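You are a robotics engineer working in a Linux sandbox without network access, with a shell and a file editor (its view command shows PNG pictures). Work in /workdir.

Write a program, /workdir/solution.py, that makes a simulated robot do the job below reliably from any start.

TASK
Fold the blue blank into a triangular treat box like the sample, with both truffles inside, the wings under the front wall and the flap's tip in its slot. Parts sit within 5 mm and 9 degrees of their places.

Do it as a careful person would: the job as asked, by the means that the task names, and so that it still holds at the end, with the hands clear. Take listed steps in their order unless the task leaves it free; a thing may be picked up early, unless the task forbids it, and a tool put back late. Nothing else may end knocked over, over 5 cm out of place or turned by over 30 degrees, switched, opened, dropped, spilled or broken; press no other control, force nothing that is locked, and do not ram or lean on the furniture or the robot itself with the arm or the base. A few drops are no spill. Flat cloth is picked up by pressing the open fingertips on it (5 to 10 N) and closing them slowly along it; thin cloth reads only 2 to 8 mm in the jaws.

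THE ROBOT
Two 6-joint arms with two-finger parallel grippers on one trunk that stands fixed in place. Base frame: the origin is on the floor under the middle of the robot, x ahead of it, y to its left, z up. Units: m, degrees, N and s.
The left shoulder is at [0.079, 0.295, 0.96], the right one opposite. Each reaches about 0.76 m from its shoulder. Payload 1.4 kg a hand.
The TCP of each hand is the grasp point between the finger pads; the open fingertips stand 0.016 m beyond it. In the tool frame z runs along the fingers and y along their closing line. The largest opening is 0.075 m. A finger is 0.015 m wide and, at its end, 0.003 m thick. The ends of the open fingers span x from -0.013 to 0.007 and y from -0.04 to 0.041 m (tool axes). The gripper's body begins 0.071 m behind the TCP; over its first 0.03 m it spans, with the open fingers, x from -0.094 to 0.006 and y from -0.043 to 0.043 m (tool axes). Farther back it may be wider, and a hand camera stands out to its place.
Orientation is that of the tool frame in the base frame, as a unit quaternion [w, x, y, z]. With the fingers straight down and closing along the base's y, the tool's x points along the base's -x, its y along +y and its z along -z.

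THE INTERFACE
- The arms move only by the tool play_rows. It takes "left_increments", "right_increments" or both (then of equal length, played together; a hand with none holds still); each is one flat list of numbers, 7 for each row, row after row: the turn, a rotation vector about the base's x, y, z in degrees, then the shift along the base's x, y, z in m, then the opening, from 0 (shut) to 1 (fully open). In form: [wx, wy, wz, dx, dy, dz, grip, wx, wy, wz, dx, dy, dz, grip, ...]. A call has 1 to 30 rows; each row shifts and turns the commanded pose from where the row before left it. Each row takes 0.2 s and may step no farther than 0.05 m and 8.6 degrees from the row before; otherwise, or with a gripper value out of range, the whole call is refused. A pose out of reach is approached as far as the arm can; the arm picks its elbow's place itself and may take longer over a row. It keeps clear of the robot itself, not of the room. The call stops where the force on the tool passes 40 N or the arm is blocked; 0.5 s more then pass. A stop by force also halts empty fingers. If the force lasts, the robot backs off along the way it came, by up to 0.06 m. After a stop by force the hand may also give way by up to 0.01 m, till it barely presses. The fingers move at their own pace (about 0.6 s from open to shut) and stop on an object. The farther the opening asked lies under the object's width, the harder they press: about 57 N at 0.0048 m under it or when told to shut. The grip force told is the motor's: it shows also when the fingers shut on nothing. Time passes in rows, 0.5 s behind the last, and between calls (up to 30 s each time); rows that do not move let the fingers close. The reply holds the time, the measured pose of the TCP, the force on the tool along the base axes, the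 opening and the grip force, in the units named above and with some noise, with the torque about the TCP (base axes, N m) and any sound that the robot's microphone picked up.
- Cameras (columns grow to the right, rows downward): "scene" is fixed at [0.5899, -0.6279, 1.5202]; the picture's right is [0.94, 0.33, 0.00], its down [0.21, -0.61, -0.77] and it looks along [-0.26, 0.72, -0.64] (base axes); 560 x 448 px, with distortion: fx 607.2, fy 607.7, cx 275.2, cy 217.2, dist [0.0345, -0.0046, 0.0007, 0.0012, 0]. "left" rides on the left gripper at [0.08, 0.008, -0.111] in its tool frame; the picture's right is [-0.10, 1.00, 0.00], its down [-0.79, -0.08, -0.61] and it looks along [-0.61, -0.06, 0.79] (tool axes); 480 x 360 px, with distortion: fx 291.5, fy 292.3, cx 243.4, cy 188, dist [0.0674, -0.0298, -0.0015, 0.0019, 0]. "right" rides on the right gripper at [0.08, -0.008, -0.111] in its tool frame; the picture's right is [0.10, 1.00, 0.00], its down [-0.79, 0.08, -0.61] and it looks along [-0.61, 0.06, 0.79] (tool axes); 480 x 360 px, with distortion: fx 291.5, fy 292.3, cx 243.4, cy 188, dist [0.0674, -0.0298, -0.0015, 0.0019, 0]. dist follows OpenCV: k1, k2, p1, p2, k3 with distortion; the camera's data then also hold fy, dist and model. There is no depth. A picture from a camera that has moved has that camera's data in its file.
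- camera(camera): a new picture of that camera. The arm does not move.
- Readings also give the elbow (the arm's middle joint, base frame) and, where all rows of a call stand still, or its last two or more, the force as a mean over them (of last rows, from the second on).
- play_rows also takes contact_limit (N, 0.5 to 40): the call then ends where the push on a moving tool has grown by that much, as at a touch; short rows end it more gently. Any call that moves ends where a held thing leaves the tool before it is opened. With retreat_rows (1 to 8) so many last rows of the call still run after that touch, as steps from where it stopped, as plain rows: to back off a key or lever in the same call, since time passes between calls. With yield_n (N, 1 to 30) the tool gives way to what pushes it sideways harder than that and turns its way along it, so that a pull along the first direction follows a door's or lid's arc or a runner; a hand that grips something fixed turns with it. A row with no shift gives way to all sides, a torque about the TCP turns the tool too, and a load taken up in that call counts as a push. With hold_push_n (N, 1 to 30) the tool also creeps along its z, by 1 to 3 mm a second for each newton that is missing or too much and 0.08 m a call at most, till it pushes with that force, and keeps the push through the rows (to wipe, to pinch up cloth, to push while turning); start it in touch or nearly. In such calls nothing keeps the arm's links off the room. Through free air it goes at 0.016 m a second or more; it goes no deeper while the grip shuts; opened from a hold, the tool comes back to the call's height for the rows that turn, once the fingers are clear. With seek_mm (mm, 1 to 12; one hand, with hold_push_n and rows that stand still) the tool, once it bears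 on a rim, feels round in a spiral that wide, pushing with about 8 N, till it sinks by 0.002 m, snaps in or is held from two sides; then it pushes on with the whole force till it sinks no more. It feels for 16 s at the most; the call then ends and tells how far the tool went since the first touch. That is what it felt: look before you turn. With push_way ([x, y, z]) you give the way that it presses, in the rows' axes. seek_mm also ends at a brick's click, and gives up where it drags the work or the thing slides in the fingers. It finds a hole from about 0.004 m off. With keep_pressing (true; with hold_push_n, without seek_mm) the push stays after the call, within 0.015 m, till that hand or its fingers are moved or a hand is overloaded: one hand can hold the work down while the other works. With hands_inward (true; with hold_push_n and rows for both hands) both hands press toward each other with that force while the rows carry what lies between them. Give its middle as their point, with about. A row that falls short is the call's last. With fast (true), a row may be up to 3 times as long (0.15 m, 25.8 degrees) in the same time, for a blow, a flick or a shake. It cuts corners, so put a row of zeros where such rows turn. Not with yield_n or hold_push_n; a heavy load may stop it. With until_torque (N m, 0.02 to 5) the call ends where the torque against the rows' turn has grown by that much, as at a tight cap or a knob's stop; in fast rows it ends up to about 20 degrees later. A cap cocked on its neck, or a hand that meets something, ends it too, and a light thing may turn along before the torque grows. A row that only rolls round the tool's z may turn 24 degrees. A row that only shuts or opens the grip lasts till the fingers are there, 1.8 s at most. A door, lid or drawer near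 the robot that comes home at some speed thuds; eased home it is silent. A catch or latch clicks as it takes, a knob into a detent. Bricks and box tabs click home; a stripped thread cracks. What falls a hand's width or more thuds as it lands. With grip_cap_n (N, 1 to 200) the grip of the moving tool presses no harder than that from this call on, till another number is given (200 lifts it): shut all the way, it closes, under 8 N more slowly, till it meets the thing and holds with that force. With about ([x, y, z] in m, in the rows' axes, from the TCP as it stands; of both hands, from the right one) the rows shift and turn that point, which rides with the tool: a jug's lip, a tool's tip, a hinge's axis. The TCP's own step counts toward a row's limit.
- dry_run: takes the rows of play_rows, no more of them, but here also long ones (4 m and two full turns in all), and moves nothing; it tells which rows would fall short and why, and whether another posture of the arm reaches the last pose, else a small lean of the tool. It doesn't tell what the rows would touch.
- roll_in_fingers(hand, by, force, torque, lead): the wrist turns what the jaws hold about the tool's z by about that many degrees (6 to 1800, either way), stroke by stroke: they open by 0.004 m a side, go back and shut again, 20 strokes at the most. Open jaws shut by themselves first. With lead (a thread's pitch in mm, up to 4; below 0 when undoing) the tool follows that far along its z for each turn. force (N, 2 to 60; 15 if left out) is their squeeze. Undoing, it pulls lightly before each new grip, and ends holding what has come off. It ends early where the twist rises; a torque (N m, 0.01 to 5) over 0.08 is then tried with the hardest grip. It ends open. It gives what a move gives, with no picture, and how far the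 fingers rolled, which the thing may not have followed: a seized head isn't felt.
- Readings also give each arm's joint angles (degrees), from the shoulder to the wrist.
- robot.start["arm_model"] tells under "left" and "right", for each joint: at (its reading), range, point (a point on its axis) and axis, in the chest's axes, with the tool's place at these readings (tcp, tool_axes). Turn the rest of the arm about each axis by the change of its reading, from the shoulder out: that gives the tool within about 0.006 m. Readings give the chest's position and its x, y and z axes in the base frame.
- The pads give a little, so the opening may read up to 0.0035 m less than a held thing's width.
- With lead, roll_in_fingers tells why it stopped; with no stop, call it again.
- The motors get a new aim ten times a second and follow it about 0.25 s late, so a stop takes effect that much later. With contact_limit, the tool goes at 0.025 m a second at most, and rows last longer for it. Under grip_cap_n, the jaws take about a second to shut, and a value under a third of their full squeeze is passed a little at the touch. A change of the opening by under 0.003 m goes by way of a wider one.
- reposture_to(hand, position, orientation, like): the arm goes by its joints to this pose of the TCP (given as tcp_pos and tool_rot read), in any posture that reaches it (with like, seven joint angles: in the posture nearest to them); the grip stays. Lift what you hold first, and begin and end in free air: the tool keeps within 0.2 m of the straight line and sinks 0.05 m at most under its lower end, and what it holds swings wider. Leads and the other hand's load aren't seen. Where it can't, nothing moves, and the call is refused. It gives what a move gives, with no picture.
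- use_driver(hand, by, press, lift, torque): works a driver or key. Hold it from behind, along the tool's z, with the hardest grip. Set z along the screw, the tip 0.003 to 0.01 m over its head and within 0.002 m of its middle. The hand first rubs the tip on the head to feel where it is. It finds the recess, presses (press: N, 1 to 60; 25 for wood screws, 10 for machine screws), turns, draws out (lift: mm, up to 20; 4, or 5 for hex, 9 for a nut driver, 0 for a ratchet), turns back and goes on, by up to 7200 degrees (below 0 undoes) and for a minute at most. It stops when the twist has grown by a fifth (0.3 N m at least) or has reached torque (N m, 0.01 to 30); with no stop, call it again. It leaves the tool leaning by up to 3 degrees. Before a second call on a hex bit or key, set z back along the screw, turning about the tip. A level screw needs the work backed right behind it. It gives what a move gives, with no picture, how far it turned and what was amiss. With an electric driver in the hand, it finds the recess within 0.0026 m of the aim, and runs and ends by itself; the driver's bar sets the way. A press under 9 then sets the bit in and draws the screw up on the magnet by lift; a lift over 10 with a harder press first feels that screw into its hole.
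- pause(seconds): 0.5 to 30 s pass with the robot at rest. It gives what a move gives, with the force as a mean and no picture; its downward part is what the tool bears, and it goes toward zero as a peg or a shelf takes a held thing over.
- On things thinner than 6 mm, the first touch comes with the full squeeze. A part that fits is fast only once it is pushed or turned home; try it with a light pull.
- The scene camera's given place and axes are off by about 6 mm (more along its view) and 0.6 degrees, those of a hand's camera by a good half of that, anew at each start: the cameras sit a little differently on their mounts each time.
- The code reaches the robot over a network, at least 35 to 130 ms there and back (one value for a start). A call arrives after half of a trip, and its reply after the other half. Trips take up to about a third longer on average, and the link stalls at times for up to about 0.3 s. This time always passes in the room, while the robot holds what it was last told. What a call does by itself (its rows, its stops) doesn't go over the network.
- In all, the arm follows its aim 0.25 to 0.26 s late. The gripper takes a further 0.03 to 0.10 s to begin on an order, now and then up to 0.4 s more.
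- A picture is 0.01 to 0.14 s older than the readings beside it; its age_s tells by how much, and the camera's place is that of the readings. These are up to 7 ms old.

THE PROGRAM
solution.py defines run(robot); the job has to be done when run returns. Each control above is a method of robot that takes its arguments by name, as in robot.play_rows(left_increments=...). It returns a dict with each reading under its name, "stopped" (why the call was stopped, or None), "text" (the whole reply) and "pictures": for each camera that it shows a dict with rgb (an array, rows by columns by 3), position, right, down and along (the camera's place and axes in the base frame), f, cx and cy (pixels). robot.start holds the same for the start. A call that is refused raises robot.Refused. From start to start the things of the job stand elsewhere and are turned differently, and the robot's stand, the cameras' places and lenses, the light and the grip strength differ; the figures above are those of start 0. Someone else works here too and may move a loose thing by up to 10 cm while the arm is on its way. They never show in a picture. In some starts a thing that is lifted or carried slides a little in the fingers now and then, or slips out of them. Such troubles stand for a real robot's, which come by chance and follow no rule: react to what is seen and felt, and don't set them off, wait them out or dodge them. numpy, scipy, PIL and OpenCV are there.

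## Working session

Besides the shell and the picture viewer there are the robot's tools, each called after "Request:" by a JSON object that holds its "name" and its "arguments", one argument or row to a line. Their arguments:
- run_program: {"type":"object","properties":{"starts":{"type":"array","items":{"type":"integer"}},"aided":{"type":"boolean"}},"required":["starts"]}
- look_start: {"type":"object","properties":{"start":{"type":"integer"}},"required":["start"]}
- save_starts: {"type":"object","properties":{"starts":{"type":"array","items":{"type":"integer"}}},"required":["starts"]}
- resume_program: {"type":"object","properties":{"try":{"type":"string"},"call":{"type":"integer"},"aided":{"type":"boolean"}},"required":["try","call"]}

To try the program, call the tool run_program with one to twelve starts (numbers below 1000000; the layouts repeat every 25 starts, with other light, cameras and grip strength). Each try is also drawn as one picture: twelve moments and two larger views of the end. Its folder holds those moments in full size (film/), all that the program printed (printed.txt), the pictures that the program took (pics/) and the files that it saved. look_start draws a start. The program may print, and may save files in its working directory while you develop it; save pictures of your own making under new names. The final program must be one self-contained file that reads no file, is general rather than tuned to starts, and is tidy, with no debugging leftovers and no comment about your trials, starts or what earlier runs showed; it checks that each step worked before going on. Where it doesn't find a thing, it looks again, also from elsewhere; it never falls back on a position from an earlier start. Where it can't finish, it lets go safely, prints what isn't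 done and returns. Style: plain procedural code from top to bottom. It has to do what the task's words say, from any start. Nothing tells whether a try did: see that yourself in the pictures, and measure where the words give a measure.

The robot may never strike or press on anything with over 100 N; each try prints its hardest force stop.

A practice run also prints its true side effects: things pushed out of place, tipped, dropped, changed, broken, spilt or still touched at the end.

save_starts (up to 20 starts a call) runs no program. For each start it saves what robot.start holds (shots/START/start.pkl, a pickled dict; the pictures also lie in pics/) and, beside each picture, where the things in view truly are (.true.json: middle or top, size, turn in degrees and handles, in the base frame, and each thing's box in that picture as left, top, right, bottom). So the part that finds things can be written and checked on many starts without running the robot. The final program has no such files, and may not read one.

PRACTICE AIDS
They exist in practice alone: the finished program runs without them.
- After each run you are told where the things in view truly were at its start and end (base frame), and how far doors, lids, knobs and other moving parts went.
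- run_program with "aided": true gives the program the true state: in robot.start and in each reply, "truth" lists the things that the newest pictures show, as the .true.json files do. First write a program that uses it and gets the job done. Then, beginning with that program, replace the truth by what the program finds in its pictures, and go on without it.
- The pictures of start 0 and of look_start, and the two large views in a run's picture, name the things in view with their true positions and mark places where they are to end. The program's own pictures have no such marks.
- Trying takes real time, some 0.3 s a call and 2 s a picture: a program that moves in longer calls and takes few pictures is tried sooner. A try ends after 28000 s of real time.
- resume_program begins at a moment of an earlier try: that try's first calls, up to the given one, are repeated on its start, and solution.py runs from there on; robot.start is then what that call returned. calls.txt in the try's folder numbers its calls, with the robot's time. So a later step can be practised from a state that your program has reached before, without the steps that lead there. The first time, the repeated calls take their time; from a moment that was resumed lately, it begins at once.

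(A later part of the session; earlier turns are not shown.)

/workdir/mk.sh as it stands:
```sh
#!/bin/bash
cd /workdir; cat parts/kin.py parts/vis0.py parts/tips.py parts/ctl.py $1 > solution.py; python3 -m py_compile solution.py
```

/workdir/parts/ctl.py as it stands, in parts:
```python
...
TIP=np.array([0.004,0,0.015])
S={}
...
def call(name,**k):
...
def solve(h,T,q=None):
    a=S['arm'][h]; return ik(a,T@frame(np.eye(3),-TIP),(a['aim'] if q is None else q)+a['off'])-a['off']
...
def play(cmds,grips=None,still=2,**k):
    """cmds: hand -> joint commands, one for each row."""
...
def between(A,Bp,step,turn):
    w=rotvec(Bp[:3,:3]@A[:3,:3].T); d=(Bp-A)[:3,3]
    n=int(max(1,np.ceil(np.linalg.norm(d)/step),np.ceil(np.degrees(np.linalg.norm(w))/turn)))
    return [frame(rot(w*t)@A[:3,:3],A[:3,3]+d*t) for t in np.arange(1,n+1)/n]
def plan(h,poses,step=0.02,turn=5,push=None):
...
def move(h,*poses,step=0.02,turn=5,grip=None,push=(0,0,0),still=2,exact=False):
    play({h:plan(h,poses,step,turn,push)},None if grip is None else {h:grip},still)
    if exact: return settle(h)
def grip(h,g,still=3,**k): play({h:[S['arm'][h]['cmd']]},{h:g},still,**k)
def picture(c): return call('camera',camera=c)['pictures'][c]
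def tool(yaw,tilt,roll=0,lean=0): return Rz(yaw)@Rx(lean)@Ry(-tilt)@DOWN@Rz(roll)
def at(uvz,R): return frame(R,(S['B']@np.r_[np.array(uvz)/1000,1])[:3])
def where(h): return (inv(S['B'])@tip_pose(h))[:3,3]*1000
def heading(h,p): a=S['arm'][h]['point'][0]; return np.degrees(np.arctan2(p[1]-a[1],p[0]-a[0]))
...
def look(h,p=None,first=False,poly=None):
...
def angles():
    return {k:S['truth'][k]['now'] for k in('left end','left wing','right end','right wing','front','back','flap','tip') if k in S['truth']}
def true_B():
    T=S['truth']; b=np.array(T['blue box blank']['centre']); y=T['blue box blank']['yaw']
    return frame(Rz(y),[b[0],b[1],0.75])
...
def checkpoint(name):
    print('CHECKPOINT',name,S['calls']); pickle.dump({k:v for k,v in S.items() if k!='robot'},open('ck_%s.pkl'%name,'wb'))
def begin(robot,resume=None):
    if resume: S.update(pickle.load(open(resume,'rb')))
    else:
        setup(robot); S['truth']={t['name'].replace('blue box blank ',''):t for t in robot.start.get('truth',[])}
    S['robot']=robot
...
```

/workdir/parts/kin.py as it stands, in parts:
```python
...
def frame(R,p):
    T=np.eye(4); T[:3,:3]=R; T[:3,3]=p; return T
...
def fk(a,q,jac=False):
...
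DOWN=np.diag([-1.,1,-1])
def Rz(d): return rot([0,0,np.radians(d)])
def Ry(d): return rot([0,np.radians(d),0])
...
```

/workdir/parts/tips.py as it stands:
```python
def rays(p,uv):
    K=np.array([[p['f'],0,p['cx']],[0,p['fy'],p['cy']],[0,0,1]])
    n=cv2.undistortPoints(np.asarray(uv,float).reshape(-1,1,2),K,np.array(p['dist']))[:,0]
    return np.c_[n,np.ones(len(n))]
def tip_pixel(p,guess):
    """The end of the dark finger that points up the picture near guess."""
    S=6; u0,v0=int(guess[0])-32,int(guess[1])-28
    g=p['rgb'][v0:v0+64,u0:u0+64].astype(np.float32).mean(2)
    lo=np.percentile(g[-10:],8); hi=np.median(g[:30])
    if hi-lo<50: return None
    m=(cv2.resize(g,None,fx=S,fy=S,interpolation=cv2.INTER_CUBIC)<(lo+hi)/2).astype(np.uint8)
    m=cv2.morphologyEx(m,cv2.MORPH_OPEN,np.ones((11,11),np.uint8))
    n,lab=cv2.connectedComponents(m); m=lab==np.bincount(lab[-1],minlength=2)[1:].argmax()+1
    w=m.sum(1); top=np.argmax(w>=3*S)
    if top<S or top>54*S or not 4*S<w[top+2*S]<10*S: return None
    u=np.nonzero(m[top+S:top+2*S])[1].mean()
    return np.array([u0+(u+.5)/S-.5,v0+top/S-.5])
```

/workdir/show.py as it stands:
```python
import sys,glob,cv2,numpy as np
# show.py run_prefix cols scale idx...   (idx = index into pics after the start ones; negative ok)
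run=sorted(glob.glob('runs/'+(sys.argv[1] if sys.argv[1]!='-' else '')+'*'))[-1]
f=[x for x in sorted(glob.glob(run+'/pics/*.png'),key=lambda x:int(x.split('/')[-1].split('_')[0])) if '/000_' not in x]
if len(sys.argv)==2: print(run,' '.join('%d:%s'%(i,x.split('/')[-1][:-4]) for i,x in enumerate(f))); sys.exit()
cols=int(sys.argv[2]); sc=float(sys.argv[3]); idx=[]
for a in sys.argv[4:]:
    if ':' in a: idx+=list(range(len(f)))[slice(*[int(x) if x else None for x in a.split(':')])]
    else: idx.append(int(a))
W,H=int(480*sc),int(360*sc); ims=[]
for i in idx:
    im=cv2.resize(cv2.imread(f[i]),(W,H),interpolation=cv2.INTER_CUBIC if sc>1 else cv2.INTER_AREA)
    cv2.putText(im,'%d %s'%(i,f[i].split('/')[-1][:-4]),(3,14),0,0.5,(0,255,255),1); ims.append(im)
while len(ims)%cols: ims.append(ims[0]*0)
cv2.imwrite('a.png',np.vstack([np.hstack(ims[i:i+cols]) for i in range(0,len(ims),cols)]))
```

Request:
{"name": "resume_program", "arguments": {
  "try": "runs/007_start17",
  "call": 19,
  "aided": true
}}

```text
start 17: the program ran to its end; ended at 78 s after 35 calls; force stops 0; side effects: wedge is still touched; picture: runs/016_start17/film.png
truly, at the start (base frame, m): blue box blank middle [0.421, 0.11, 0.751], turned 6.0 degrees; gold truffle middle [0.416, -0.143, 0.764], turned -86.0 degrees; gold truffle middle [0.423, -0.214, 0.764], turned -85.0 degrees; blue box blank left end middle [0.352, 0.104, 0.751], turned to 0.0 degrees (shut 90.0, open 0.0); blue box blank left wing middle [0.342, 0.076, 0.751], turned to 0.0 degrees (shut 90.0, open 0.0); blue box blank back middle [0.414, 0.181, 0.751], turned to 0.0 degrees (shut 120.0, open 0.0); blue box blank front middle [0.428, 0.042, 0.751], turned to 0.0 degrees (shut 120.0, open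 0.0); blue box blank flap middle [0.408, 0.234, 0.751], turned to 0.0 degrees (shut 120.0, open 0.0); blue box blank right end middle [0.49, 0.118, 0.751], turned to 0.0 degrees (shut 90.0, open 0.0); blue box blank tip middle [0.405, 0.265, 0.751], turned to 0.0 degrees (shut 90.0, open 0.0); blue box blank right wing middle [0.506, 0.093, 0.751], turned to 0.0 degrees (shut 90.0, open 0.0); ruler middle [0.42, -0.58, 0.751], turned -10.0 degrees; finished sample box middle [0.474, 0.365, 0.782], turned -92.0 degrees; truffle dish middle [0.42, -0.185, 0.754], turned -85.0 degrees; base of the mint box middle [0.673, 0.093, 0.774], turned to -0.0 degrees (shut 0.0, open 19.0); right side of the mint box middle [0.677, 0.058, 0.766], turned to 0.0 degrees (shut 0.0, open 19.0)
truly, at the end (base frame, m): blue box blank middle [0.417, 0.114, 0.751], turned 7.0 degrees; gold truffle middle [0.416, -0.143, 0.764], turned -86.0 degrees; gold truffle middle [0.423, -0.214, 0.764], turned -85.0 degrees; blue box blank right wing middle [0.502, 0.098, 0.752], turned to 1.1 degrees (shut 90.0, open 0.0); blue box blank right end middle [0.485, 0.123, 0.751], turned to 1.3 degrees (shut 90.0, open 0.0); blue box blank front middle [0.425, 0.045, 0.751], turned to 0.6 degrees (shut 120.0, open 0.0); blue box blank back middle [0.408, 0.184, 0.751], turned to 0.4 degrees (shut 120.0, open 0.0); blue box blank left end middle [0.348, 0.106, 0.751], turned to 0.4 degrees (shut 90.0, open 0.0); blue box blank left wing middle [0.338, 0.078, 0.751], turned to 0.0 degrees (shut 90.0, open 0.0); blue box blank flap middle [0.401, 0.237, 0.751], turned to -0.0 degrees (shut 120.0, open 0.0); truffle dish middle [0.42, -0.185, 0.754], turned -85.0 degrees; blue box blank tip middle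 [0.398, 0.268, 0.752], turned to -0.0 degrees (shut 90.0, open 0.0); base of the mint box middle [0.673, 0.093, 0.774], turned to -0.0 degrees (shut 0.0, open 19.0); right side of the mint box middle [0.677, 0.058, 0.766], turned to 0.0 degrees (shut 0.0, open 19.0); front of the mint box middle [0.696, 0.071, 0.78], turned to -0.0 degrees (shut 0.0, open 19.0); right back gusset of the mint box middle [0.693, 0.048, 0.75], turned to -0.1 degrees (shut 0.0, open 90.0)
truly, parts that move: blue box blank left end turns from 90 (shut) to 0 (open) degrees: 0 at the start, 0 to 0.5 on the way, 0.4 at the end; blue box blank left wing turns from 90 (shut) to 0 (open) degrees: 0 at the start, 0 to 0 on the way, 0 at the end; blue box blank back turns from 120 (shut) to 0 (open) degrees: 0 at the start, 0 to 0.4 on the way, 0.4 at the end; blue box blank front turns from 120 (shut) to 0 (open) degrees: 0 at the start, 0 to 0.7 on the way, 0.6 at the end; blue box blank flap turns from 120 (shut) to 0 (open) degrees: 0 at the start, 0 to 0 on the way, -0 at the end; blue box blank right end turns from 90 (shut) to 0 (open) degrees: 0 at the start, 0 to 7.9 on the way, 1.3 at the end; blue box blank tip turns from 90 (shut) to 0 (open) degrees: 0 at the start, 0 to 0 on the way, -0 at the end; blue box blank right wing turns from 90 (shut) to 0 (open) degrees: 0 at the start, 0 to 1.1 on the way, 1.1 at the end
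left look 21 65 0.14 tip [ 68.4 -15.9  28.7] jump [ 1.  -1.   1.7]
left look 27 43 0.15 tip [ 67.4 -14.8   7. ] jump [-0.7  1.3 -0.2]
   w 74.5 f 0.1 F [6.2, -3.0, -0.6] tip [ 70.1 -15.7   5.9] above 32 [0.421, 0.11, 0.751] 6.0 0 Lend=0 Lwing=0 Rend=0 Rwing=0 front=0 back=0 flap=-0 tip=-0
   w 74.5 f 0.2 F [-6.7, 2.6, 7.8] tip [ 66.3 -15.8  -0.1] down 34 [0.421, 0.11, 0.751] 6.0 0 Lend=0 Lwing=0 Rend=0 Rwing=0 front=0 back=0 flap=-0 tip=-0
CHECKPOINT down 34
   w 67.4 f 0.8 F [-7.0, 3.8, 6.9] tip [ 66.3 -15.9  -0.2] closed 36 [0.419, 0.11, 0.751] 6.0 0 Lend=0 Lwing=0 Rend=1 Rwing=0 front=1 back=0 flap=-0 tip=-0
   w 64.0 f 3.9 F [-6.5, 2.4, 8.3] tip [ 66.3 -16.   -0.3] cap 38 [0.417, 0.11, 0.751] 5.0 0 Lend=0 Lwing=0 Rend=1 Rwing=0 front=1 back=0 flap=-0 tip=-0
   w 63.8 f 2.6 F [7.6, -4.6, 5.5] tip [ 66.4 -18.2   4.4] phi 5 40 [0.417, 0.11, 0.751] 5.0 0 Lend=0 Lwing=0 Rend=8 Rwing=1 front=1 back=0 flap=-0 tip=-0
   w 44.3 f 0.0 F [6.4, -3.7, 4.5] tip [ 63.8 -18.3   6.1] phi 10 42 [0.421, 0.111, 0.751] 6.0 0 Lend=0 Lwing=0 Rend=0 Rwing=1 front=1 back=0 flap=-0 tip=-0
   w 12.0 f 0.1 F [5.0, -3.4, -0.1] tip [ 58.9 -17.6   5. ] phi 20 44 [0.43, 0.113, 0.751] 6.0 0 Lend=0 Lwing=0 Rend=0 Rwing=1 front=1 back=0 flap=-0 tip=-0
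   w 0.0 f 29.3 F [5.1, -3.2, 1.4] tip [ 53.4 -14.    3.1] phi 30 46 [0.428, 0.115, 0.751] 6.0 0 Lend=0 Lwing=0 Rend=0 Rwing=1 front=1 back=0 flap=-0 tip=-0
   w 0.0 f 28.7 F [3.9, -3.8, -0.5] tip [ 46.9 -11.1   3.4] phi 40 48 [0.422, 0.118, 0.751] 6.0 0 Lend=0 Lwing=0 Rend=0 Rwing=1 front=1 back=0 flap=-0 tip=-0
scene 49 [0.422, 0.118, 0.751] 6.0 0 Lend=0 Lwing=0 Rend=0 Rwing=1 front=1 back=0 flap=-0 tip=-0
   w 74.8 f 0.0 F [1.0, -0.5, 3.8] tip [ 69.  -14.3  27.3] open 51 [0.417, 0.114, 0.751] 7.0 0 Lend=0 Lwing=0 Rend=1 Rwing=1 front=1 back=0 flap=-0 tip=-0
   w 74.8 f 0.0 F [1.7, -0.4, 2.9] tip [ 68.6 -14.5  27.3] later 53 [0.417, 0.114, 0.751] 7.0 0 Lend=0 Lwing=0 Rend=1 Rwing=1 front=1 back=0 flap=-0 tip=-0
scene 54 [0.417, 0.114, 0.751] 7.0 0 Lend=0 Lwing=0 Rend=1 Rwing=1 front=1 back=0 flap=-0 tip=-0
```

```bash
cd /workdir; cat >> parts/ctl.py <<'EOF'
def span(b,d,phi,w,side=1,tilt=0):
    """finger B's tip at b (blank mm), finger A in direction d (deg, blank frame), raised by phi."""
    yaw=np.degrees(np.arctan2(S['B'][1,0],S['B'][0,0]))+d
    R=Rz(yaw)@Ry(-phi)@Rz(90*side)@Ry(-tilt)@DOWN
    T=at(b,R); T[:3,3]+=Rz(yaw)@Ry(-phi)@np.array([w/2000,0,0]); return T
def st(tag,c='left',h='left'):
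    r=S['last']
    if c: picture(c)
    b=S['truth']['blue box blank']
    print(tag,S['calls'],'w %.1f f %.1f'%(r[h+'_width']*1000,r[h+'_gripper_force']),'Fz',r[h+'_ft_force'][2],'tip',where(h).round(1),'B',b['centre'][:2],b['yaw'],b['tilt'],' '.join('%s=%.0f'%(k.replace('left ','L').replace('right ','R'),v) for k,v in angles().items() if abs(v)>1.5))
EOF
cat > e3.py <<'EOF'
def ready(h,uB,w,press,sd=-1):
    move(h,span([uB,-15,30],0,0,w,sd),grip=w/75); picture(h); S['B']=true_B(); look(h,first=True)
    move(h,span([uB,-15,6],0,0,w,sd),exact=True)
    move(h,span([uB,-15,0.5],0,-0.8,w,sd),push=(0,0,-press),still=3)
def run(robot):
    begin(robot,'/workdir/runs/007_start17/ck_cal.pkl')
    h='left'; sd=-1
    # position ramp
    ready(h,31,75,12); st('down')
    P=[];G=[]
    for th,uB in ((0,34.5),(3,38),(9,41),(16,43.5),(24,45.5)):
        E=np.array([50+53*np.cos(np.radians(th))-uB,53*np.sin(np.radians(th))]); w=np.linalg.norm(E)
        P.append(span([uB,-15,1],0,np.degrees(np.arctan2(E[1],E[0])),w,sd)); G.append(w/75)
    print(np.array(G)*75)
    play({h:plan(h,P,0.05,8.5,(0,0,-12))},{h:G},2); st('ramp')
    move(h,span([31,-15,30],0,10,70,sd),grip=70/75); st('released')
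    if angles()['right end']>4: return
    ready(h,40,66,16); st('down')
    grip(h,60/75); st('closed')
    grip(h,0,still=3,grip_cap_n=9); st('cap')
    w=S['last']['left_width']*1000
    for phi in (8,16,24,32):
        move(h,span([103-w,-15,1],0,phi,w,sd),turn=4,push=(0,0,-16),still=0); st('phi %d'%phi)
        if S['last']['left_width']<0.045: break
    move(h,span([31,-15,40],0,10,70,sd),grip=70/75); st('released')
EOF
./mk.sh e3.py
```

```text
(no output)
```

Request:
{"name": "resume_program", "arguments": {
  "try": "runs/007_start17",
  "call": 19,
  "aided": true
}}

```text
start 17: the program ran to its end; ended at 67 s after 35 calls; force stops 0; side effects: none; picture: runs/017_start17/film.png
truly, at the start (base frame, m): blue box blank middle [0.421, 0.11, 0.751], turned 6.0 degrees; gold truffle middle [0.416, -0.143, 0.764], turned -86.0 degrees; gold truffle middle [0.423, -0.214, 0.764], turned -85.0 degrees; blue box blank left end middle [0.352, 0.104, 0.751], turned to 0.0 degrees (shut 90.0, open 0.0); blue box blank left wing middle [0.342, 0.076, 0.751], turned to 0.0 degrees (shut 90.0, open 0.0); blue box blank back middle [0.414, 0.181, 0.751], turned to 0.0 degrees (shut 120.0, open 0.0); blue box blank front middle [0.428, 0.042, 0.751], turned to 0.0 degrees (shut 120.0, open 0.0); blue box blank flap middle [0.408, 0.234, 0.751], turned to 0.0 degrees (shut 120.0, open 0.0); blue box blank right end middle [0.49, 0.118, 0.751], turned to 0.0 degrees (shut 90.0, open 0.0); blue box blank tip middle [0.405, 0.265, 0.751], turned to 0.0 degrees (shut 90.0, open 0.0); blue box blank right wing middle [0.506, 0.093, 0.751], turned to 0.0 degrees (shut 90.0, open 0.0); ruler middle [0.42, -0.58, 0.751], turned -10.0 degrees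; finished sample box middle [0.474, 0.365, 0.782], turned -92.0 degrees; truffle dish middle [0.42, -0.185, 0.754], turned -85.0 degrees; base of the mint box middle [0.673, 0.093, 0.774], turned to -0.0 degrees (shut 0.0, open 19.0); right side of the mint box middle [0.677, 0.058, 0.766], turned to 0.0 degrees (shut 0.0, open 19.0)
truly, at the end (base frame, m): blue box blank middle [0.407, 0.11, 0.751], turned 5.0 degrees; gold truffle middle [0.416, -0.143, 0.764], turned -86.0 degrees; gold truffle middle [0.423, -0.214, 0.764], turned -85.0 degrees; blue box blank right wing middle [0.491, 0.091, 0.753], turned to 1.4 degrees (shut 90.0, open 0.0); blue box blank right end middle [0.476, 0.117, 0.752], turned to 4.0 degrees (shut 90.0, open 0.0); blue box blank front middle [0.413, 0.042, 0.751], turned to 0.6 degrees (shut 120.0, open 0.0); blue box blank back middle [0.401, 0.181, 0.751], turned to 0.3 degrees (shut 120.0, open 0.0); blue box blank left end middle [0.338, 0.105, 0.751], turned to 0.6 degrees (shut 90.0, open 0.0); blue box blank left wing middle [0.327, 0.077, 0.751], turned to 0.4 degrees (shut 90.0, open 0.0); blue box blank flap middle [0.396, 0.234, 0.751], turned to 0.0 degrees (shut 120.0, open 0.0); truffle dish middle [0.42, -0.185, 0.754], turned -85.0 degrees; blue box blank tip middle [0.394, 0.265, 0.751], turned to -0.0 degrees (shut 90.0, open 0.0); base of the mint box middle [0.673, 0.093, 0.774], turned to -0.0 degrees (shut 0.0, open 19.0); right side of the mint box middle [0.677, 0.058, 0.766], turned to 0.0 degrees (shut 0.0, open 19.0); front of the mint box middle [0.696, 0.071, 0.78], turned to -0.0 degrees (shut 0.0, open 19.0); right back gusset of the mint box middle [0.693, 0.048, 0.75], turned to -0.1 degrees (shut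 0.0, open 90.0)
truly, parts that move: blue box blank left end turns from 90 (shut) to 0 (open) degrees: 0 at the start, 0 to 0.7 on the way, 0.6 at the end; blue box blank left wing turns from 90 (shut) to 0 (open) degrees: 0 at the start, 0 to 0.4 on the way, 0.4 at the end; blue box blank back turns from 120 (shut) to 0 (open) degrees: 0 at the start, 0 to 0.7 on the way, 0.3 at the end; blue box blank front turns from 120 (shut) to 0 (open) degrees: 0 at the start, 0 to 0.7 on the way, 0.6 at the end; blue box blank flap turns from 120 (shut) to 0 (open) degrees: 0 at the start, 0 to 0 on the way, 0 at the end; blue box blank right end turns from 90 (shut) to 0 (open) degrees: 0 at the start, 0 to 20.9 on the way, 4 at the end; blue box blank tip turns from 90 (shut) to 0 (open) degrees: 0 at the start, 0 to 0 on the way, -0 at the end; blue box blank right wing turns from 90 (shut) to 0 (open) degrees: 0 at the start, 0 to 2.2 on the way, 1.4 at the end
left look 22 80 0.15 tip [ 68.3 -15.7  34.3] jump [ 0.9 -1.1  1.6]
down 29 w 74.3 f 0.0 Fz 11.6 tip [ 65.1 -13.6  -1.1] B [0.421, 0.11] 6.0 0 
[68.5    64.9866 61.9052 59.2753 57.1403]
ramp 31 w 57.3 f 0.0 Fz 12.1 tip [ 63.8 -18.6  11.1] B [0.414, 0.11] 5.0 0 
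released 33 w 70.3 f 0.1 Fz 0.9 tip [ 64.4 -14.3  38.5] B [0.411, 0.11] 5.0 0 
left look 36 65 0.18 tip [ 82.  -14.   33.7] jump [-1.  -1.   0.2]
down 42 w 66.1 f 0.1 Fz 15.4 tip [ 69.8 -15.1  -1.7] B [0.411, 0.11] 5.0 0 
closed 44 w 62.2 f 11.6 Fz 16.6 tip [ 70.7 -15.2  -1.6] B [0.412, 0.11] 5.0 0 
cap 46 w 61.9 f 10.6 Fz 16.4 tip [ 70.7 -15.2  -1.6] B [0.412, 0.11] 5.0 0 
phi 8 48 w 61.7 f 8.8 Fz 14.6 tip [ 69.9 -18.1   4.1] B [0.412, 0.11] 5.0 0 Rend=11 Rwing=2
phi 16 50 w 61.1 f 5.2 Fz 13.8 tip [ 68.6 -18.7   8.5] B [0.411, 0.11] 5.0 0 Rend=21 Rwing=2
phi 24 52 w 33.2 f 0.1 Fz 11.6 tip [ 59.8 -19.1   6.8] B [0.412, 0.11] 5.0 0 Rend=4
released 54 w 69.7 f 0.1 Fz -0.2 tip [ 65.2 -13.5  47.7] B [0.407, 0.11] 5.0 0 Rend=4
```

```bash
cd /workdir
cat > e3.py <<'EOF'
def ready(h,uB,w,press,sd=-1):
    move(h,span([uB,-15,30],0,0,w,sd),grip=w/75); picture(h); S['B']=true_B(); look(h,first=True)
    move(h,span([uB,-15,6],0,0,w,sd),exact=True)
    move(h,span([uB,-15,0.5],0,-0.8,w,sd),push=(0,0,-press),still=3)
def run(robot):
    begin(robot,'/workdir/runs/007_start17/ck_cal.pkl')
    h='left'; sd=-1
    ready(h,47,61,16); st('down')
    grip(h,53/75); st('closed')
    w=S['last']['left_width']*1000
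    for phi in (10,20,30,40,50):
        move(h,span([103-w,-15,1],0,phi,w,sd),turn=4,push=(0,0,-16),still=0); st('phi %d'%phi)
        if S['last']['left_gripper_force']<1: break
    grip(h,66/75); st('released')
    move(h,span([40,-15,20],0,phi,66,sd)); st('off')
    checkpoint('lifted')
    if angles()['right end']<20: return
    S['B']=true_B()
    move(h,span([40,-5,60],0,20,75,sd),grip=1)
    move(h,span([44,0,40],0,10,75,sd),span([46,0,1],0,10,75,sd),push=(0,0,-5)); st('straddle')
    P=[];G=[]
    for w in np.linspace(68,0,12): P.append(span([48,0,1],0,10*w/68,w,sd)); G.append(w/75)
    play({h:plan(h,P,0.05,8.5,(0,0,-5))},{h:G},2); st('scooped')
    grip(h,30/75); st('open'); grip(h,0)
    checkpoint('scooped')
    for phi in (15,30,45):
        move(h,span([49,0,3],0,phi,0,sd),turn=4,push=(0,0,-2)); st('pinch %d'%phi)
        move(h,span([46,0,3],0,phi,26,sd),turn=4,grip=26/75); st('open')
        if phi==30: call('pause',seconds=30); st('later')
        move(h,span([49,0,3],0,phi,0,sd),turn=4,grip=0)
    move(h,span([46,0,3],0,phi,26,sd),turn=4,grip=26/75); st('end','scene')
EOF
./mk.sh e3.py
```

```text
(no output)
```

Request:
{"name": "resume_program", "arguments": {
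  "try": "runs/007_start17",
  "call": 19,
  "aided": true
}}

```text
start 17: the program ran to its end; ended at 51 s after 24 calls; force stops 0; side effects: none; picture: runs/018_start17/film.png
truly, at the start (base frame, m): blue box blank middle [0.421, 0.11, 0.751], turned 6.0 degrees; gold truffle middle [0.416, -0.143, 0.764], turned -86.0 degrees; gold truffle middle [0.423, -0.214, 0.764], turned -85.0 degrees; blue box blank left end middle [0.352, 0.104, 0.751], turned to 0.0 degrees (shut 90.0, open 0.0); blue box blank left wing middle [0.342, 0.076, 0.751], turned to 0.0 degrees (shut 90.0, open 0.0); blue box blank back middle [0.414, 0.181, 0.751], turned to 0.0 degrees (shut 120.0, open 0.0); blue box blank front middle [0.428, 0.042, 0.751], turned to 0.0 degrees (shut 120.0, open 0.0); blue box blank flap middle [0.408, 0.234, 0.751], turned to 0.0 degrees (shut 120.0, open 0.0); blue box blank right end middle [0.49, 0.118, 0.751], turned to 0.0 degrees (shut 90.0, open 0.0); blue box blank tip middle [0.405, 0.265, 0.751], turned to 0.0 degrees (shut 90.0, open 0.0); blue box blank right wing middle [0.506, 0.093, 0.751], turned to 0.0 degrees (shut 90.0, open 0.0); ruler middle [0.42, -0.58, 0.751], turned -10.0 degrees; finished sample box middle [0.474, 0.365, 0.782], turned -92.0 degrees; truffle dish middle [0.42, -0.185, 0.754], turned -85.0 degrees; base of the mint box middle [0.673, 0.093, 0.774], turned to -0.0 degrees (shut 0.0, open 19.0); right side of the mint box middle [0.677, 0.058, 0.766], turned to 0.0 degrees (shut 0.0, open 19.0)
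truly, at the end (base frame, m): blue box blank middle [0.414, 0.112, 0.751], turned 5.0 degrees; gold truffle middle [0.416, -0.143, 0.764], turned -86.0 degrees; gold truffle middle [0.423, -0.214, 0.764], turned -85.0 degrees; blue box blank right wing middle [0.497, 0.094, 0.76], turned to 1.2 degrees (shut 90.0, open 0.0); blue box blank right end middle [0.482, 0.119, 0.756], turned to 16.4 degrees (shut 90.0, open 0.0); blue box blank front middle [0.42, 0.043, 0.751], turned to 0.7 degrees (shut 120.0, open 0.0); blue box blank back middle [0.407, 0.183, 0.751], turned to 0.0 degrees (shut 120.0, open 0.0); blue box blank left end middle [0.345, 0.106, 0.751], turned to 0.5 degrees (shut 90.0, open 0.0); blue box blank left wing middle [0.334, 0.078, 0.751], turned to 0.3 degrees (shut 90.0, open 0.0); blue box blank flap middle [0.402, 0.236, 0.751], turned to -0.0 degrees (shut 120.0, open 0.0); truffle dish middle [0.42, -0.185, 0.754], turned -85.0 degrees; blue box blank tip middle [0.399, 0.267, 0.751], turned to -0.0 degrees (shut 90.0, open 0.0); base of the mint box middle [0.673, 0.093, 0.774], turned to -0.0 degrees (shut 0.0, open 19.0); right side of the mint box middle [0.677, 0.058, 0.766], turned to 0.0 degrees (shut 0.0, open 19.0); front of the mint box middle [0.696, 0.071, 0.78], turned to -0.0 degrees (shut 0.0, open 19.0); right back gusset of the mint box middle [0.693, 0.048, 0.75], turned to -0.1 degrees (shut 0.0, open 90.0)
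truly, parts that move: blue box blank left end turns from 90 (shut) to 0 (open) degrees: 0 at the start, 0 to 0.5 on the way, 0.5 at the end; blue box blank left wing turns from 90 (shut) to 0 (open) degrees: 0 at the start, 0 to 0.3 on the way, 0.3 at the end; blue box blank back turns from 120 (shut) to 0 (open) degrees: 0 at the start, 0 to 0 on the way, 0 at the end; blue box blank front turns from 120 (shut) to 0 (open) degrees: 0 at the start, 0 to 0.7 on the way, 0.7 at the end; blue box blank flap turns from 120 (shut) to 0 (open) degrees: 0 at the start, 0 to 0 on the way, -0 at the end; blue box blank right end turns from 90 (shut) to 0 (open) degrees: 0 at the start, 0 to 43.9 on the way, 16.4 at the end; blue box blank tip turns from 90 (shut) to 0 (open) degrees: 0 at the start, 0 to 0 on the way, -0 at the end; blue box blank right wing turns from 90 (shut) to 0 (open) degrees: 0 at the start, 0 to 1.4 on the way, 1.2 at the end
left look 22 83 0.21 tip [ 77.9 -16.3  36. ] jump [ 1.  -1.1  1.8]
down 29 w 60.9 f 0.1 Fz 17.1 tip [ 75.  -14.5  -1.5] B [0.421, 0.11] 6.0 0 
closed 31 w 54.6 f 10.5 Fz 16.5 tip [ 73.9 -14.4  -1.7] B [0.42, 0.11] 6.0 0 
phi 10 33 w 54.6 f 9.3 Fz 14.0 tip [ 72.6 -18.    4.8] B [0.42, 0.11] 6.0 0 Rend=12
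phi 20 35 w 54.2 f 6.9 Fz 13.9 tip [ 71.4 -18.5   9.1] B [0.42, 0.111] 6.0 0 Rend=22
phi 30 37 w 53.6 f 3.8 Fz 14.0 tip [ 68.4 -18.9  13. ] B [0.42, 0.111] 6.0 0 Rend=34
phi 40 39 w 53.1 f 0.2 Fz 12.9 tip [ 65.3 -19.1  16.2] B [0.42, 0.111] 6.0 0 Rend=44
released 41 w 65.1 f 0.0 Fz 14.1 tip [ 69.3 -19.2  20.6] B [0.419, 0.111] 6.0 0 Rend=16
off 43 w 66.1 f 0.1 Fz -2.1 tip [ 65.2 -17.8  42.1] B [0.414, 0.112] 5.0 0 Rend=16
CHECKPOINT lifted 43
```

```bash
cd /workdir
cat >> parts/ctl.py <<'EOF'
def hinge(p,d): return frame(Rz(d),[p[0]/1000,p[1]/1000,0.0005])
HINGE={'front':hinge((0,-35),-90),'back':hinge((0,35),90),'right end':hinge((50,0),0),'left end':hinge((-50,0),180)}
def panel(name,th): return S['B']@HINGE[name]@frame(Ry(-th),[0,0,0])
def lock(x,y,z,side,t,lean=0): return frame(Ry(-lean)@Rz(90*side)@Ry(-t)@DOWN,np.array([x,y,z])/1000)
def pinch(x,y,z,side,t,lean=0): return lock(x,y,z,side,t,lean-90)
BODY=np.array([[x,y,z] for x,y,z in [(-.094,-.043,-.086),(-.094,.043,-.086),(.006,-.043,-.086),(.006,.043,-.086),(.1,-.03,-.12),(.1,.03,-.12),(-.094,-.043,-.13),(-.094,.043,-.13)]])
def margin(h,poses,q=None):
    a=S['arm'][h]; m=1e9
    for P in poses:
        if q is None:
            q=a['at'].copy(); q[:]=np.radians([heading(h,P[:3,3]),40,70,70,90,0]); D=frame(tool(heading(h,P[:3,3]),15),P[:3,3]); q=solve(h,D,q)
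            for X in between(D,P,1,25): q=solve(h,X,q)
        q=solve(h,P,q)
        if np.abs(fk(a,q+a['off'])@frame(np.eye(3),TIP)-P).max()>1e-3: return -99
        m=min(m,np.degrees(q-a['range'][:,0]).min(),np.degrees(a['range'][:,1]-q).min(),np.degrees(q[2])-15,((BODY@P[:3,:3].T+P[:3,3])[:,2].min()-0.755)*1000)
    return m
def choose(h,make,tilts=range(-45,46,5)):
    c=[(min(margin(h,make(s,t)),12)-abs(t)*0.15,s,t) for s in(1,-1) for t in tilts]
    best=max(c); print('choose',np.round(best,1)); return best[1:]
EOF
cat > e3.py <<'EOF'
def run(robot):
    begin(robot,'/workdir/runs/007_start17/ck_cal.pkl')
    h='left'; n='front'; y=-15
    s,t=choose(h,lambda s,t:[panel(n,a)@lock(36,y,0,s,t) for a in(0,25,55)])
    move(h,panel(n,0)@lock(36,y,35,s,t),grip=1); look(h)
    move(h,panel(n,0)@lock(36,y,6,s,t),grip=70/75,exact=True)
    move(h,panel(n,0)@lock(36,y,0,s,t,-0.8),push=(0,0,-15),still=3); st('down')
    grip(h,62.5/75); st('closed'); w=S['last']['left_width']*1000
    for a in (15,30,55):
        move(h,*[panel(n,x)@lock(68-w/2,y,0.5,s,t) for x in(a-8,a)],turn=4,push=(0,0,-14),still=0); st('th %d'%a)
    move(h,panel(n,a)@lock(68-w/2+4,y,4,s,t),grip=1); move(h,panel(n,a)@lock(68-w/2+8,y,30,s,t)); st('off')
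    a0=angles()[n]; checkpoint('lifted')
    if a0<10: return
    S['B']=true_B()
    s,t=choose(h,lambda s,t:[panel(n,a)@pinch(45,y,0,s,t) for a in(45,90,135)])
    move(h,at([0,-100,90],tool(heading(h,S['B'][:3,3]),15)),grip=30/75)
    move(h,panel(n,a0)@pinch(85,y,0,s,t,50-a0),panel(n,a0)@pinch(55,y,0,s,t,50-a0)); st('around')
    move(h,panel(n,45)@pinch(50,y,0,s,t),grip=12/75,step=0.005); grip(h,0); st('pinched')
    checkpoint('pinched')
    last=45
    for a in (70,90,105,120,135,150):
        move(h,*[panel(n,x)@pinch(50,y,0,s,t) for x in np.linspace(last,a,6)],push=(0,0,-1.5)); st('at %d'%a)
        move(h,panel(n,a-20)@pinch(50,y,0,s,t),grip=60/75); st('open')
        if a==120: call('pause',seconds=30); st('later')
        last=angles()[n]; S['B']=true_B(); move(h,panel(n,last)@pinch(50,y,0,s,t)); grip(h,0)
EOF
./mk.sh e3.py
```

```text
(no output)
```

Request:
{"name": "resume_program", "arguments": {
  "try": "runs/007_start17",
  "call": 19,
  "aided": true
}}

```text
start 17: the program ran to its end; ended at 50 s after 20 calls; force stops 0; side effects: none; picture: runs/019_start17/film.png
truly, at the start (base frame, m): blue box blank middle [0.421, 0.11, 0.751], turned 6.0 degrees; gold truffle middle [0.416, -0.143, 0.764], turned -86.0 degrees; gold truffle middle [0.423, -0.214, 0.764], turned -85.0 degrees; blue box blank left end middle [0.352, 0.104, 0.751], turned to 0.0 degrees (shut 90.0, open 0.0); blue box blank left wing middle [0.342, 0.076, 0.751], turned to 0.0 degrees (shut 90.0, open 0.0); blue box blank back middle [0.414, 0.181, 0.751], turned to 0.0 degrees (shut 120.0, open 0.0); blue box blank front middle [0.428, 0.042, 0.751], turned to 0.0 degrees (shut 120.0, open 0.0); blue box blank flap middle [0.408, 0.234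, 0.751], turned to 0.0 degrees (shut 120.0, open 0.0); blue box blank right end middle [0.49, 0.118, 0.751], turned to 0.0 degrees (shut 90.0, open 0.0); blue box blank tip middle [0.405, 0.265, 0.751], turned to 0.0 degrees (shut 90.0, open 0.0); blue box blank right wing middle [0.506, 0.093, 0.751], turned to 0.0 degrees (shut 90.0, open 0.0); ruler middle [0.42, -0.58, 0.751], turned -10.0 degrees; finished sample box middle [0.474, 0.365, 0.782], turned -92.0 degrees; truffle dish middle [0.42, -0.185, 0.754], turned -85.0 degrees; base of the mint box middle [0.673, 0.093, 0.774], turned to -0.0 degrees (shut 0.0, open 19.0); right side of the mint box middle [0.677, 0.058, 0.766], turned to 0.0 degrees (shut 0.0, open 19.0)
truly, at the end (base frame, m): blue box blank middle [0.421, 0.11, 0.751], turned 6.0 degrees; gold truffle middle [0.416, -0.143, 0.764], turned -86.0 degrees; gold truffle middle [0.423, -0.214, 0.764], turned -85.0 degrees; blue box blank front middle [0.428, 0.042, 0.751], turned to 0.2 degrees (shut 120.0, open 0.0); blue box blank left end middle [0.352, 0.103, 0.751], turned to 0.5 degrees (shut 90.0, open 0.0); blue box blank left wing middle [0.342, 0.076, 0.751], turned to 0.1 degrees (shut 90.0, open 0.0); blue box blank right end middle [0.489, 0.118, 0.751], turned to 0.9 degrees (shut 90.0, open 0.0); blue box blank right wing middle [0.505, 0.093, 0.751], turned to 1.1 degrees (shut 90.0, open 0.0); blue box blank back middle [0.413, 0.181, 0.751], turned to 0.2 degrees (shut 120.0, open 0.0); blue box blank flap middle [0.408, 0.234, 0.751], turned to -0.0 degrees (shut 120.0, open 0.0); truffle dish middle [0.42, -0.185, 0.754], turned -85.0 degrees; blue box blank tip middle [0.404, 0.265, 0.751], turned to -0.0 degrees (shut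 90.0, open 0.0); base of the mint box middle [0.673, 0.093, 0.774], turned to -0.0 degrees (shut 0.0, open 19.0); right side of the mint box middle [0.677, 0.058, 0.766], turned to 0.0 degrees (shut 0.0, open 19.0); front of the mint box middle [0.696, 0.071, 0.78], turned to -0.0 degrees (shut 0.0, open 19.0); right back gusset of the mint box middle [0.693, 0.048, 0.75], turned to -0.1 degrees (shut 0.0, open 90.0)
truly, parts that move: blue box blank left end turns from 90 (shut) to 0 (open) degrees: 0 at the start, 0 to 0.5 on the way, 0.5 at the end; blue box blank left wing turns from 90 (shut) to 0 (open) degrees: 0 at the start, 0 to 0.1 on the way, 0.1 at the end; blue box blank back turns from 120 (shut) to 0 (open) degrees: 0 at the start, 0 to 0.2 on the way, 0.2 at the end; blue box blank front turns from 120 (shut) to 0 (open) degrees: 0 at the start, 0 to 0.5 on the way, 0.2 at the end; blue box blank flap turns from 120 (shut) to 0 (open) degrees: 0 at the start, 0 to 0 on the way, -0 at the end; blue box blank right end turns from 90 (shut) to 0 (open) degrees: 0 at the start, 0 to 1 on the way, 0.9 at the end; blue box blank tip turns from 90 (shut) to 0 (open) degrees: 0 at the start, 0 to 0 on the way, -0 at the end; blue box blank right wing turns from 90 (shut) to 0 (open) degrees: 0 at the start, 0 to 1.1 on the way, 1.1 at the end
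choose [12.  1.  0.]
left look 21 125 0.17 tip [-13.8 -70.   36.9] jump [3.1 0.5 0.5]
down 28 w 69.3 f 0.1 Fz 15.8 tip [-14.8 -69.5  -1. ] B [0.421, 0.11] 6.0 0 
closed 30 w 62.6 f 1.5 Fz 15.7 tip [-14.4 -70.6  -1.1] B [0.421, 0.11] 6.0 0 
th 15 32 w 61.9 f 0.1 Fz 11.6 tip [-12.5 -66.7   7.6] B [0.421, 0.11] 6.0 0 
th 30 34 w 61.7 f 0.0 Fz 11.0 tip [-12.4 -62.4  15.2] B [0.421, 0.11] 6.0 0 
th 55 36 w 61.3 f 0.0 Fz 15.9 tip [-13.8 -52.1  24.7] B [0.421, 0.11] 6.0 0 
off 39 w 75.0 f 0.0 Fz -2.6 tip [-12.4 -35.2  55.3] B [0.421, 0.11] 6.0 0 
CHECKPOINT lifted 39
```

```bash
cd /workdir; python show.py 019; python - <<'EOF'
import cv2,glob,numpy as np
f=sorted(glob.glob('runs/019_start17/pics/*left.png'))
print(f)
im=[cv2.resize(cv2.imread(x)[90:230,120:370],None,fx=3,fy=3,interpolation=cv2.INTER_CUBIC) for x in f[-7:-3]]
cv2.imwrite('a.png',np.vstack([np.hstack(im[:2]),np.hstack(im[2:])]))
EOF
```

```text
runs/019_start17 0:028_left 1:036_left 2:038_left 3:041_left 4:043_left 5:045_left 6:049_left
['runs/019_start17/pics/028_left.png', 'runs/019_start17/pics/036_left.png', 'runs/019_start17/pics/038_left.png', 'runs/019_start17/pics/041_left.png', 'runs/019_start17/pics/043_left.png', 'runs/019_start17/pics/045_left.png', 'runs/019_start17/pics/049_left.png']
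```

View /workdir/a.png

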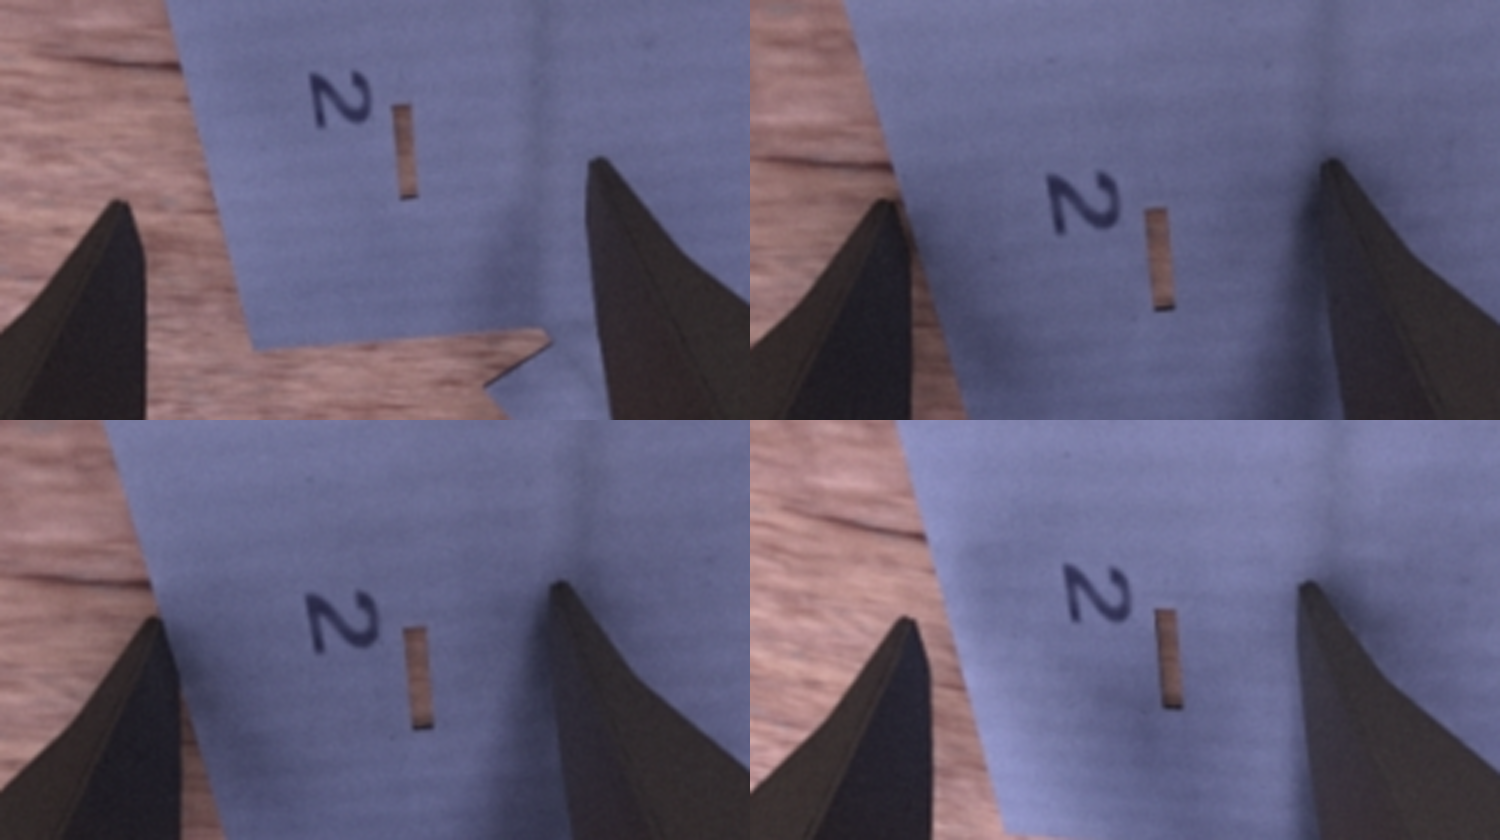

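```bash
cd /workdir
cat >> parts/ctl.py <<'EOF'
def catch(h,n,L,y,s,t,w=75,press=15,th=0):
    x=L+2.5-w/2
    move(h,panel(n,th)@lock(x,y,35,s,t),grip=w/75); look(h)
    move(h,panel(n,th)@lock(x,y,6,s,t),exact=True)
    lean=-1.0
    move(h,panel(n,th)@lock(x,y,0,s,t,lean),push=(0,0,-press),still=3); st('down',None)
    for k in range(7):
        w=min(w,S['last'][h+'_width']*1000+1)-3.1; grip(h,w/75,still=2); f=S['last'][h+'_gripper_force']; st('step %d'%k,None)
        if f>7: return S['last'][h+'_width']*1000
        if k: lean+=0.7
        move(h,panel(n,th)@lock(L-w/2,y,0,s,t,lean),push=(0,0,-press),still=1)
EOF
python - <<'EOF'
s=open('e3.py').read()
a=s.index("    move(h,panel(n,0)@lock(36,y,35"); b=s.index("    for a in (15,30,55)")
open('e3.py','w').write(s[:a]+"    w=catch(h,n,68,y,s,t)\n"+s[b:])
EOF
./mk.sh e3.py
```

```text
(no output)
```

Request:
{"name": "resume_program", "arguments": {
  "try": "runs/007_start17",
  "call": 19,
  "aided": true
}}

```text
start 17: the program ran to its end; ended at 54 s after 22 calls; force stops 0; side effects: none; picture: runs/020_start17/film.png
truly, at the start (base frame, m): blue box blank middle [0.421, 0.11, 0.751], turned 6.0 degrees; gold truffle middle [0.416, -0.143, 0.764], turned -86.0 degrees; gold truffle middle [0.423, -0.214, 0.764], turned -85.0 degrees; blue box blank left end middle [0.352, 0.104, 0.751], turned to 0.0 degrees (shut 90.0, open 0.0); blue box blank left wing middle [0.342, 0.076, 0.751], turned to 0.0 degrees (shut 90.0, open 0.0); blue box blank back middle [0.414, 0.181, 0.751], turned to 0.0 degrees (shut 120.0, open 0.0); blue box blank front middle [0.428, 0.042, 0.751], turned to 0.0 degrees (shut 120.0, open 0.0); blue box blank flap middle [0.408, 0.234, 0.751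], turned to 0.0 degrees (shut 120.0, open 0.0); blue box blank right end middle [0.49, 0.118, 0.751], turned to 0.0 degrees (shut 90.0, open 0.0); blue box blank tip middle [0.405, 0.265, 0.751], turned to 0.0 degrees (shut 90.0, open 0.0); blue box blank right wing middle [0.506, 0.093, 0.751], turned to 0.0 degrees (shut 90.0, open 0.0); ruler middle [0.42, -0.58, 0.751], turned -10.0 degrees; finished sample box middle [0.474, 0.365, 0.782], turned -92.0 degrees; truffle dish middle [0.42, -0.185, 0.754], turned -85.0 degrees; base of the mint box middle [0.673, 0.093, 0.774], turned to -0.0 degrees (shut 0.0, open 19.0); right side of the mint box middle [0.677, 0.058, 0.766], turned to 0.0 degrees (shut 0.0, open 19.0)
truly, at the end (base frame, m): blue box blank middle [0.421, 0.11, 0.751], turned 6.0 degrees; gold truffle middle [0.416, -0.143, 0.764], turned -86.0 degrees; gold truffle middle [0.423, -0.214, 0.764], turned -85.0 degrees; blue box blank front middle [0.428, 0.041, 0.755], turned to 7.7 degrees (shut 120.0, open 0.0); blue box blank left end middle [0.352, 0.103, 0.751], turned to 0.7 degrees (shut 90.0, open 0.0); blue box blank left wing middle [0.342, 0.075, 0.751], turned to 0.0 degrees (shut 90.0, open 0.0); blue box blank right end middle [0.49, 0.117, 0.751], turned to 0.5 degrees (shut 90.0, open 0.0); blue box blank right wing middle [0.506, 0.092, 0.751], turned to 0.0 degrees (shut 90.0, open 0.0); blue box blank back middle [0.414, 0.181, 0.751], turned to 0.1 degrees (shut 120.0, open 0.0); blue box blank flap middle [0.409, 0.233, 0.751], turned to -0.0 degrees (shut 120.0, open 0.0); truffle dish middle [0.42, -0.185, 0.754], turned -85.0 degrees; blue box blank tip middle [0.406, 0.264, 0.751], turned to -0.0 degrees (shut 90.0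, open 0.0); base of the mint box middle [0.673, 0.093, 0.774], turned to -0.0 degrees (shut 0.0, open 19.0); right side of the mint box middle [0.677, 0.058, 0.766], turned to 0.0 degrees (shut 0.0, open 19.0); front of the mint box middle [0.696, 0.071, 0.78], turned to -0.0 degrees (shut 0.0, open 19.0); right back gusset of the mint box middle [0.693, 0.048, 0.75], turned to -0.1 degrees (shut 0.0, open 90.0)
truly, parts that move: blue box blank left end turns from 90 (shut) to 0 (open) degrees: 0 at the start, 0 to 0.7 on the way, 0.7 at the end; blue box blank left wing turns from 90 (shut) to 0 (open) degrees: 0 at the start, 0 to 0 on the way, 0 at the end; blue box blank back turns from 120 (shut) to 0 (open) degrees: 0 at the start, 0 to 0.1 on the way, 0.1 at the end; blue box blank front turns from 120 (shut) to 0 (open) degrees: 0 at the start, 0 to 29.7 on the way, 7.7 at the end; blue box blank flap turns from 120 (shut) to 0 (open) degrees: 0 at the start, 0 to 0 on the way, -0 at the end; blue box blank right end turns from 90 (shut) to 0 (open) degrees: 0 at the start, 0 to 0.5 on the way, 0.5 at the end; blue box blank tip turns from 90 (shut) to 0 (open) degrees: 0 at the start, 0 to 0 on the way, -0 at the end; blue box blank right wing turns from 90 (shut) to 0 (open) degrees: 0 at the start, 0 to 0 on the way, 0 at the end
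choose [12.  1.  0.]
left look 21 127 0.16 tip [-14.3 -66.4  37.2] jump [3.  0.6 0.5]
down 27 w 74.3 f 0.0 Fz 14.4 tip [-15.6 -65.   -0.8] B [0.421, 0.11] 6.0 0 
step 0 28 w 74.3 f 0.1 Fz 14.1 tip [-15.6 -65.   -0.7] B [0.421, 0.11] 6.0 0 
step 1 30 w 68.3 f 0.5 Fz 15.1 tip [-15.5 -67.9  -0.9] B [0.421, 0.11] 6.0 0 
step 2 32 w 67.0 f 9.4 Fz 13.3 tip [-14.8 -68.   -0.1] B [0.421, 0.11] 6.0 0 
th 15 34 w 66.8 f 8.2 Fz 11.2 tip [-13.2 -64.1   8.1] B [0.421, 0.111] 6.0 0 front=14
th 30 36 w 66.1 f 5.2 Fz 11.6 tip [-13.5 -59.7  15.9] B [0.421, 0.111] 6.0 0 front=30
th 55 38 w 64.7 f 0.1 Fz 17.5 tip [-14.4 -49.6  26. ] B [0.421, 0.11] 6.0 0 front=8
off 41 w 74.8 f 0.1 Fz -1.9 tip [-14.4 -34.5  52.9] B [0.421, 0.11] 6.0 0 front=8
CHECKPOINT lifted 41
```

```bash
cd /workdir
cat > e3.py <<'EOF'
def run(robot):
    begin(robot,'/workdir/runs/020_start17/ck_lifted.pkl')
    h='left'; n='front'; y=-15; a0=angles()[n]
    S['B']=true_B()
    s,t=choose(h,lambda s,t:[panel(n,a)@pinch(45,y,0,s,t) for a in(45,90,145)],range(-60,61,5))
    move(h,at([0,-100,90],tool(heading(h,S['B'][:3,3]),15)),grip=30/75)
    move(h,panel(n,0)@pinch(95,y,40,s,t,45)); look(h)
    move(h,panel(n,0)@pinch(85,y,18,s,t,45),exact=True); st('before')
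    move(h,panel(n,0)@pinch(72,y,16,s,t,45),step=0.004); st('around')
    move(h,panel(n,30)@pinch(56,y,4,s,t,15),panel(n,45)@pinch(50,y,0,s,t),grip=20/75,step=0.005); grip(h,0); st('pinched')
    checkpoint('pinched')
    last=45
    for a in (70,90,105,120,135,148):
        move(h,*[panel(n,x)@pinch(50,y,0,s,t) for x in np.linspace(last,a,6)],push=(0,0,-1.5)); st('at %d'%a)
        move(h,panel(n,a-25)@pinch(50,y,0,s,t),grip=1); st('open')
        if a==120: call('pause',seconds=30); st('later')
        last=angles()[n]; S['B']=true_B(); move(h,panel(n,max(45,last))@pinch(50,y,0,s,t)); grip(h,0); last=max(45,last)
EOF
./mk.sh e3.py
```

```text
(no output)
```

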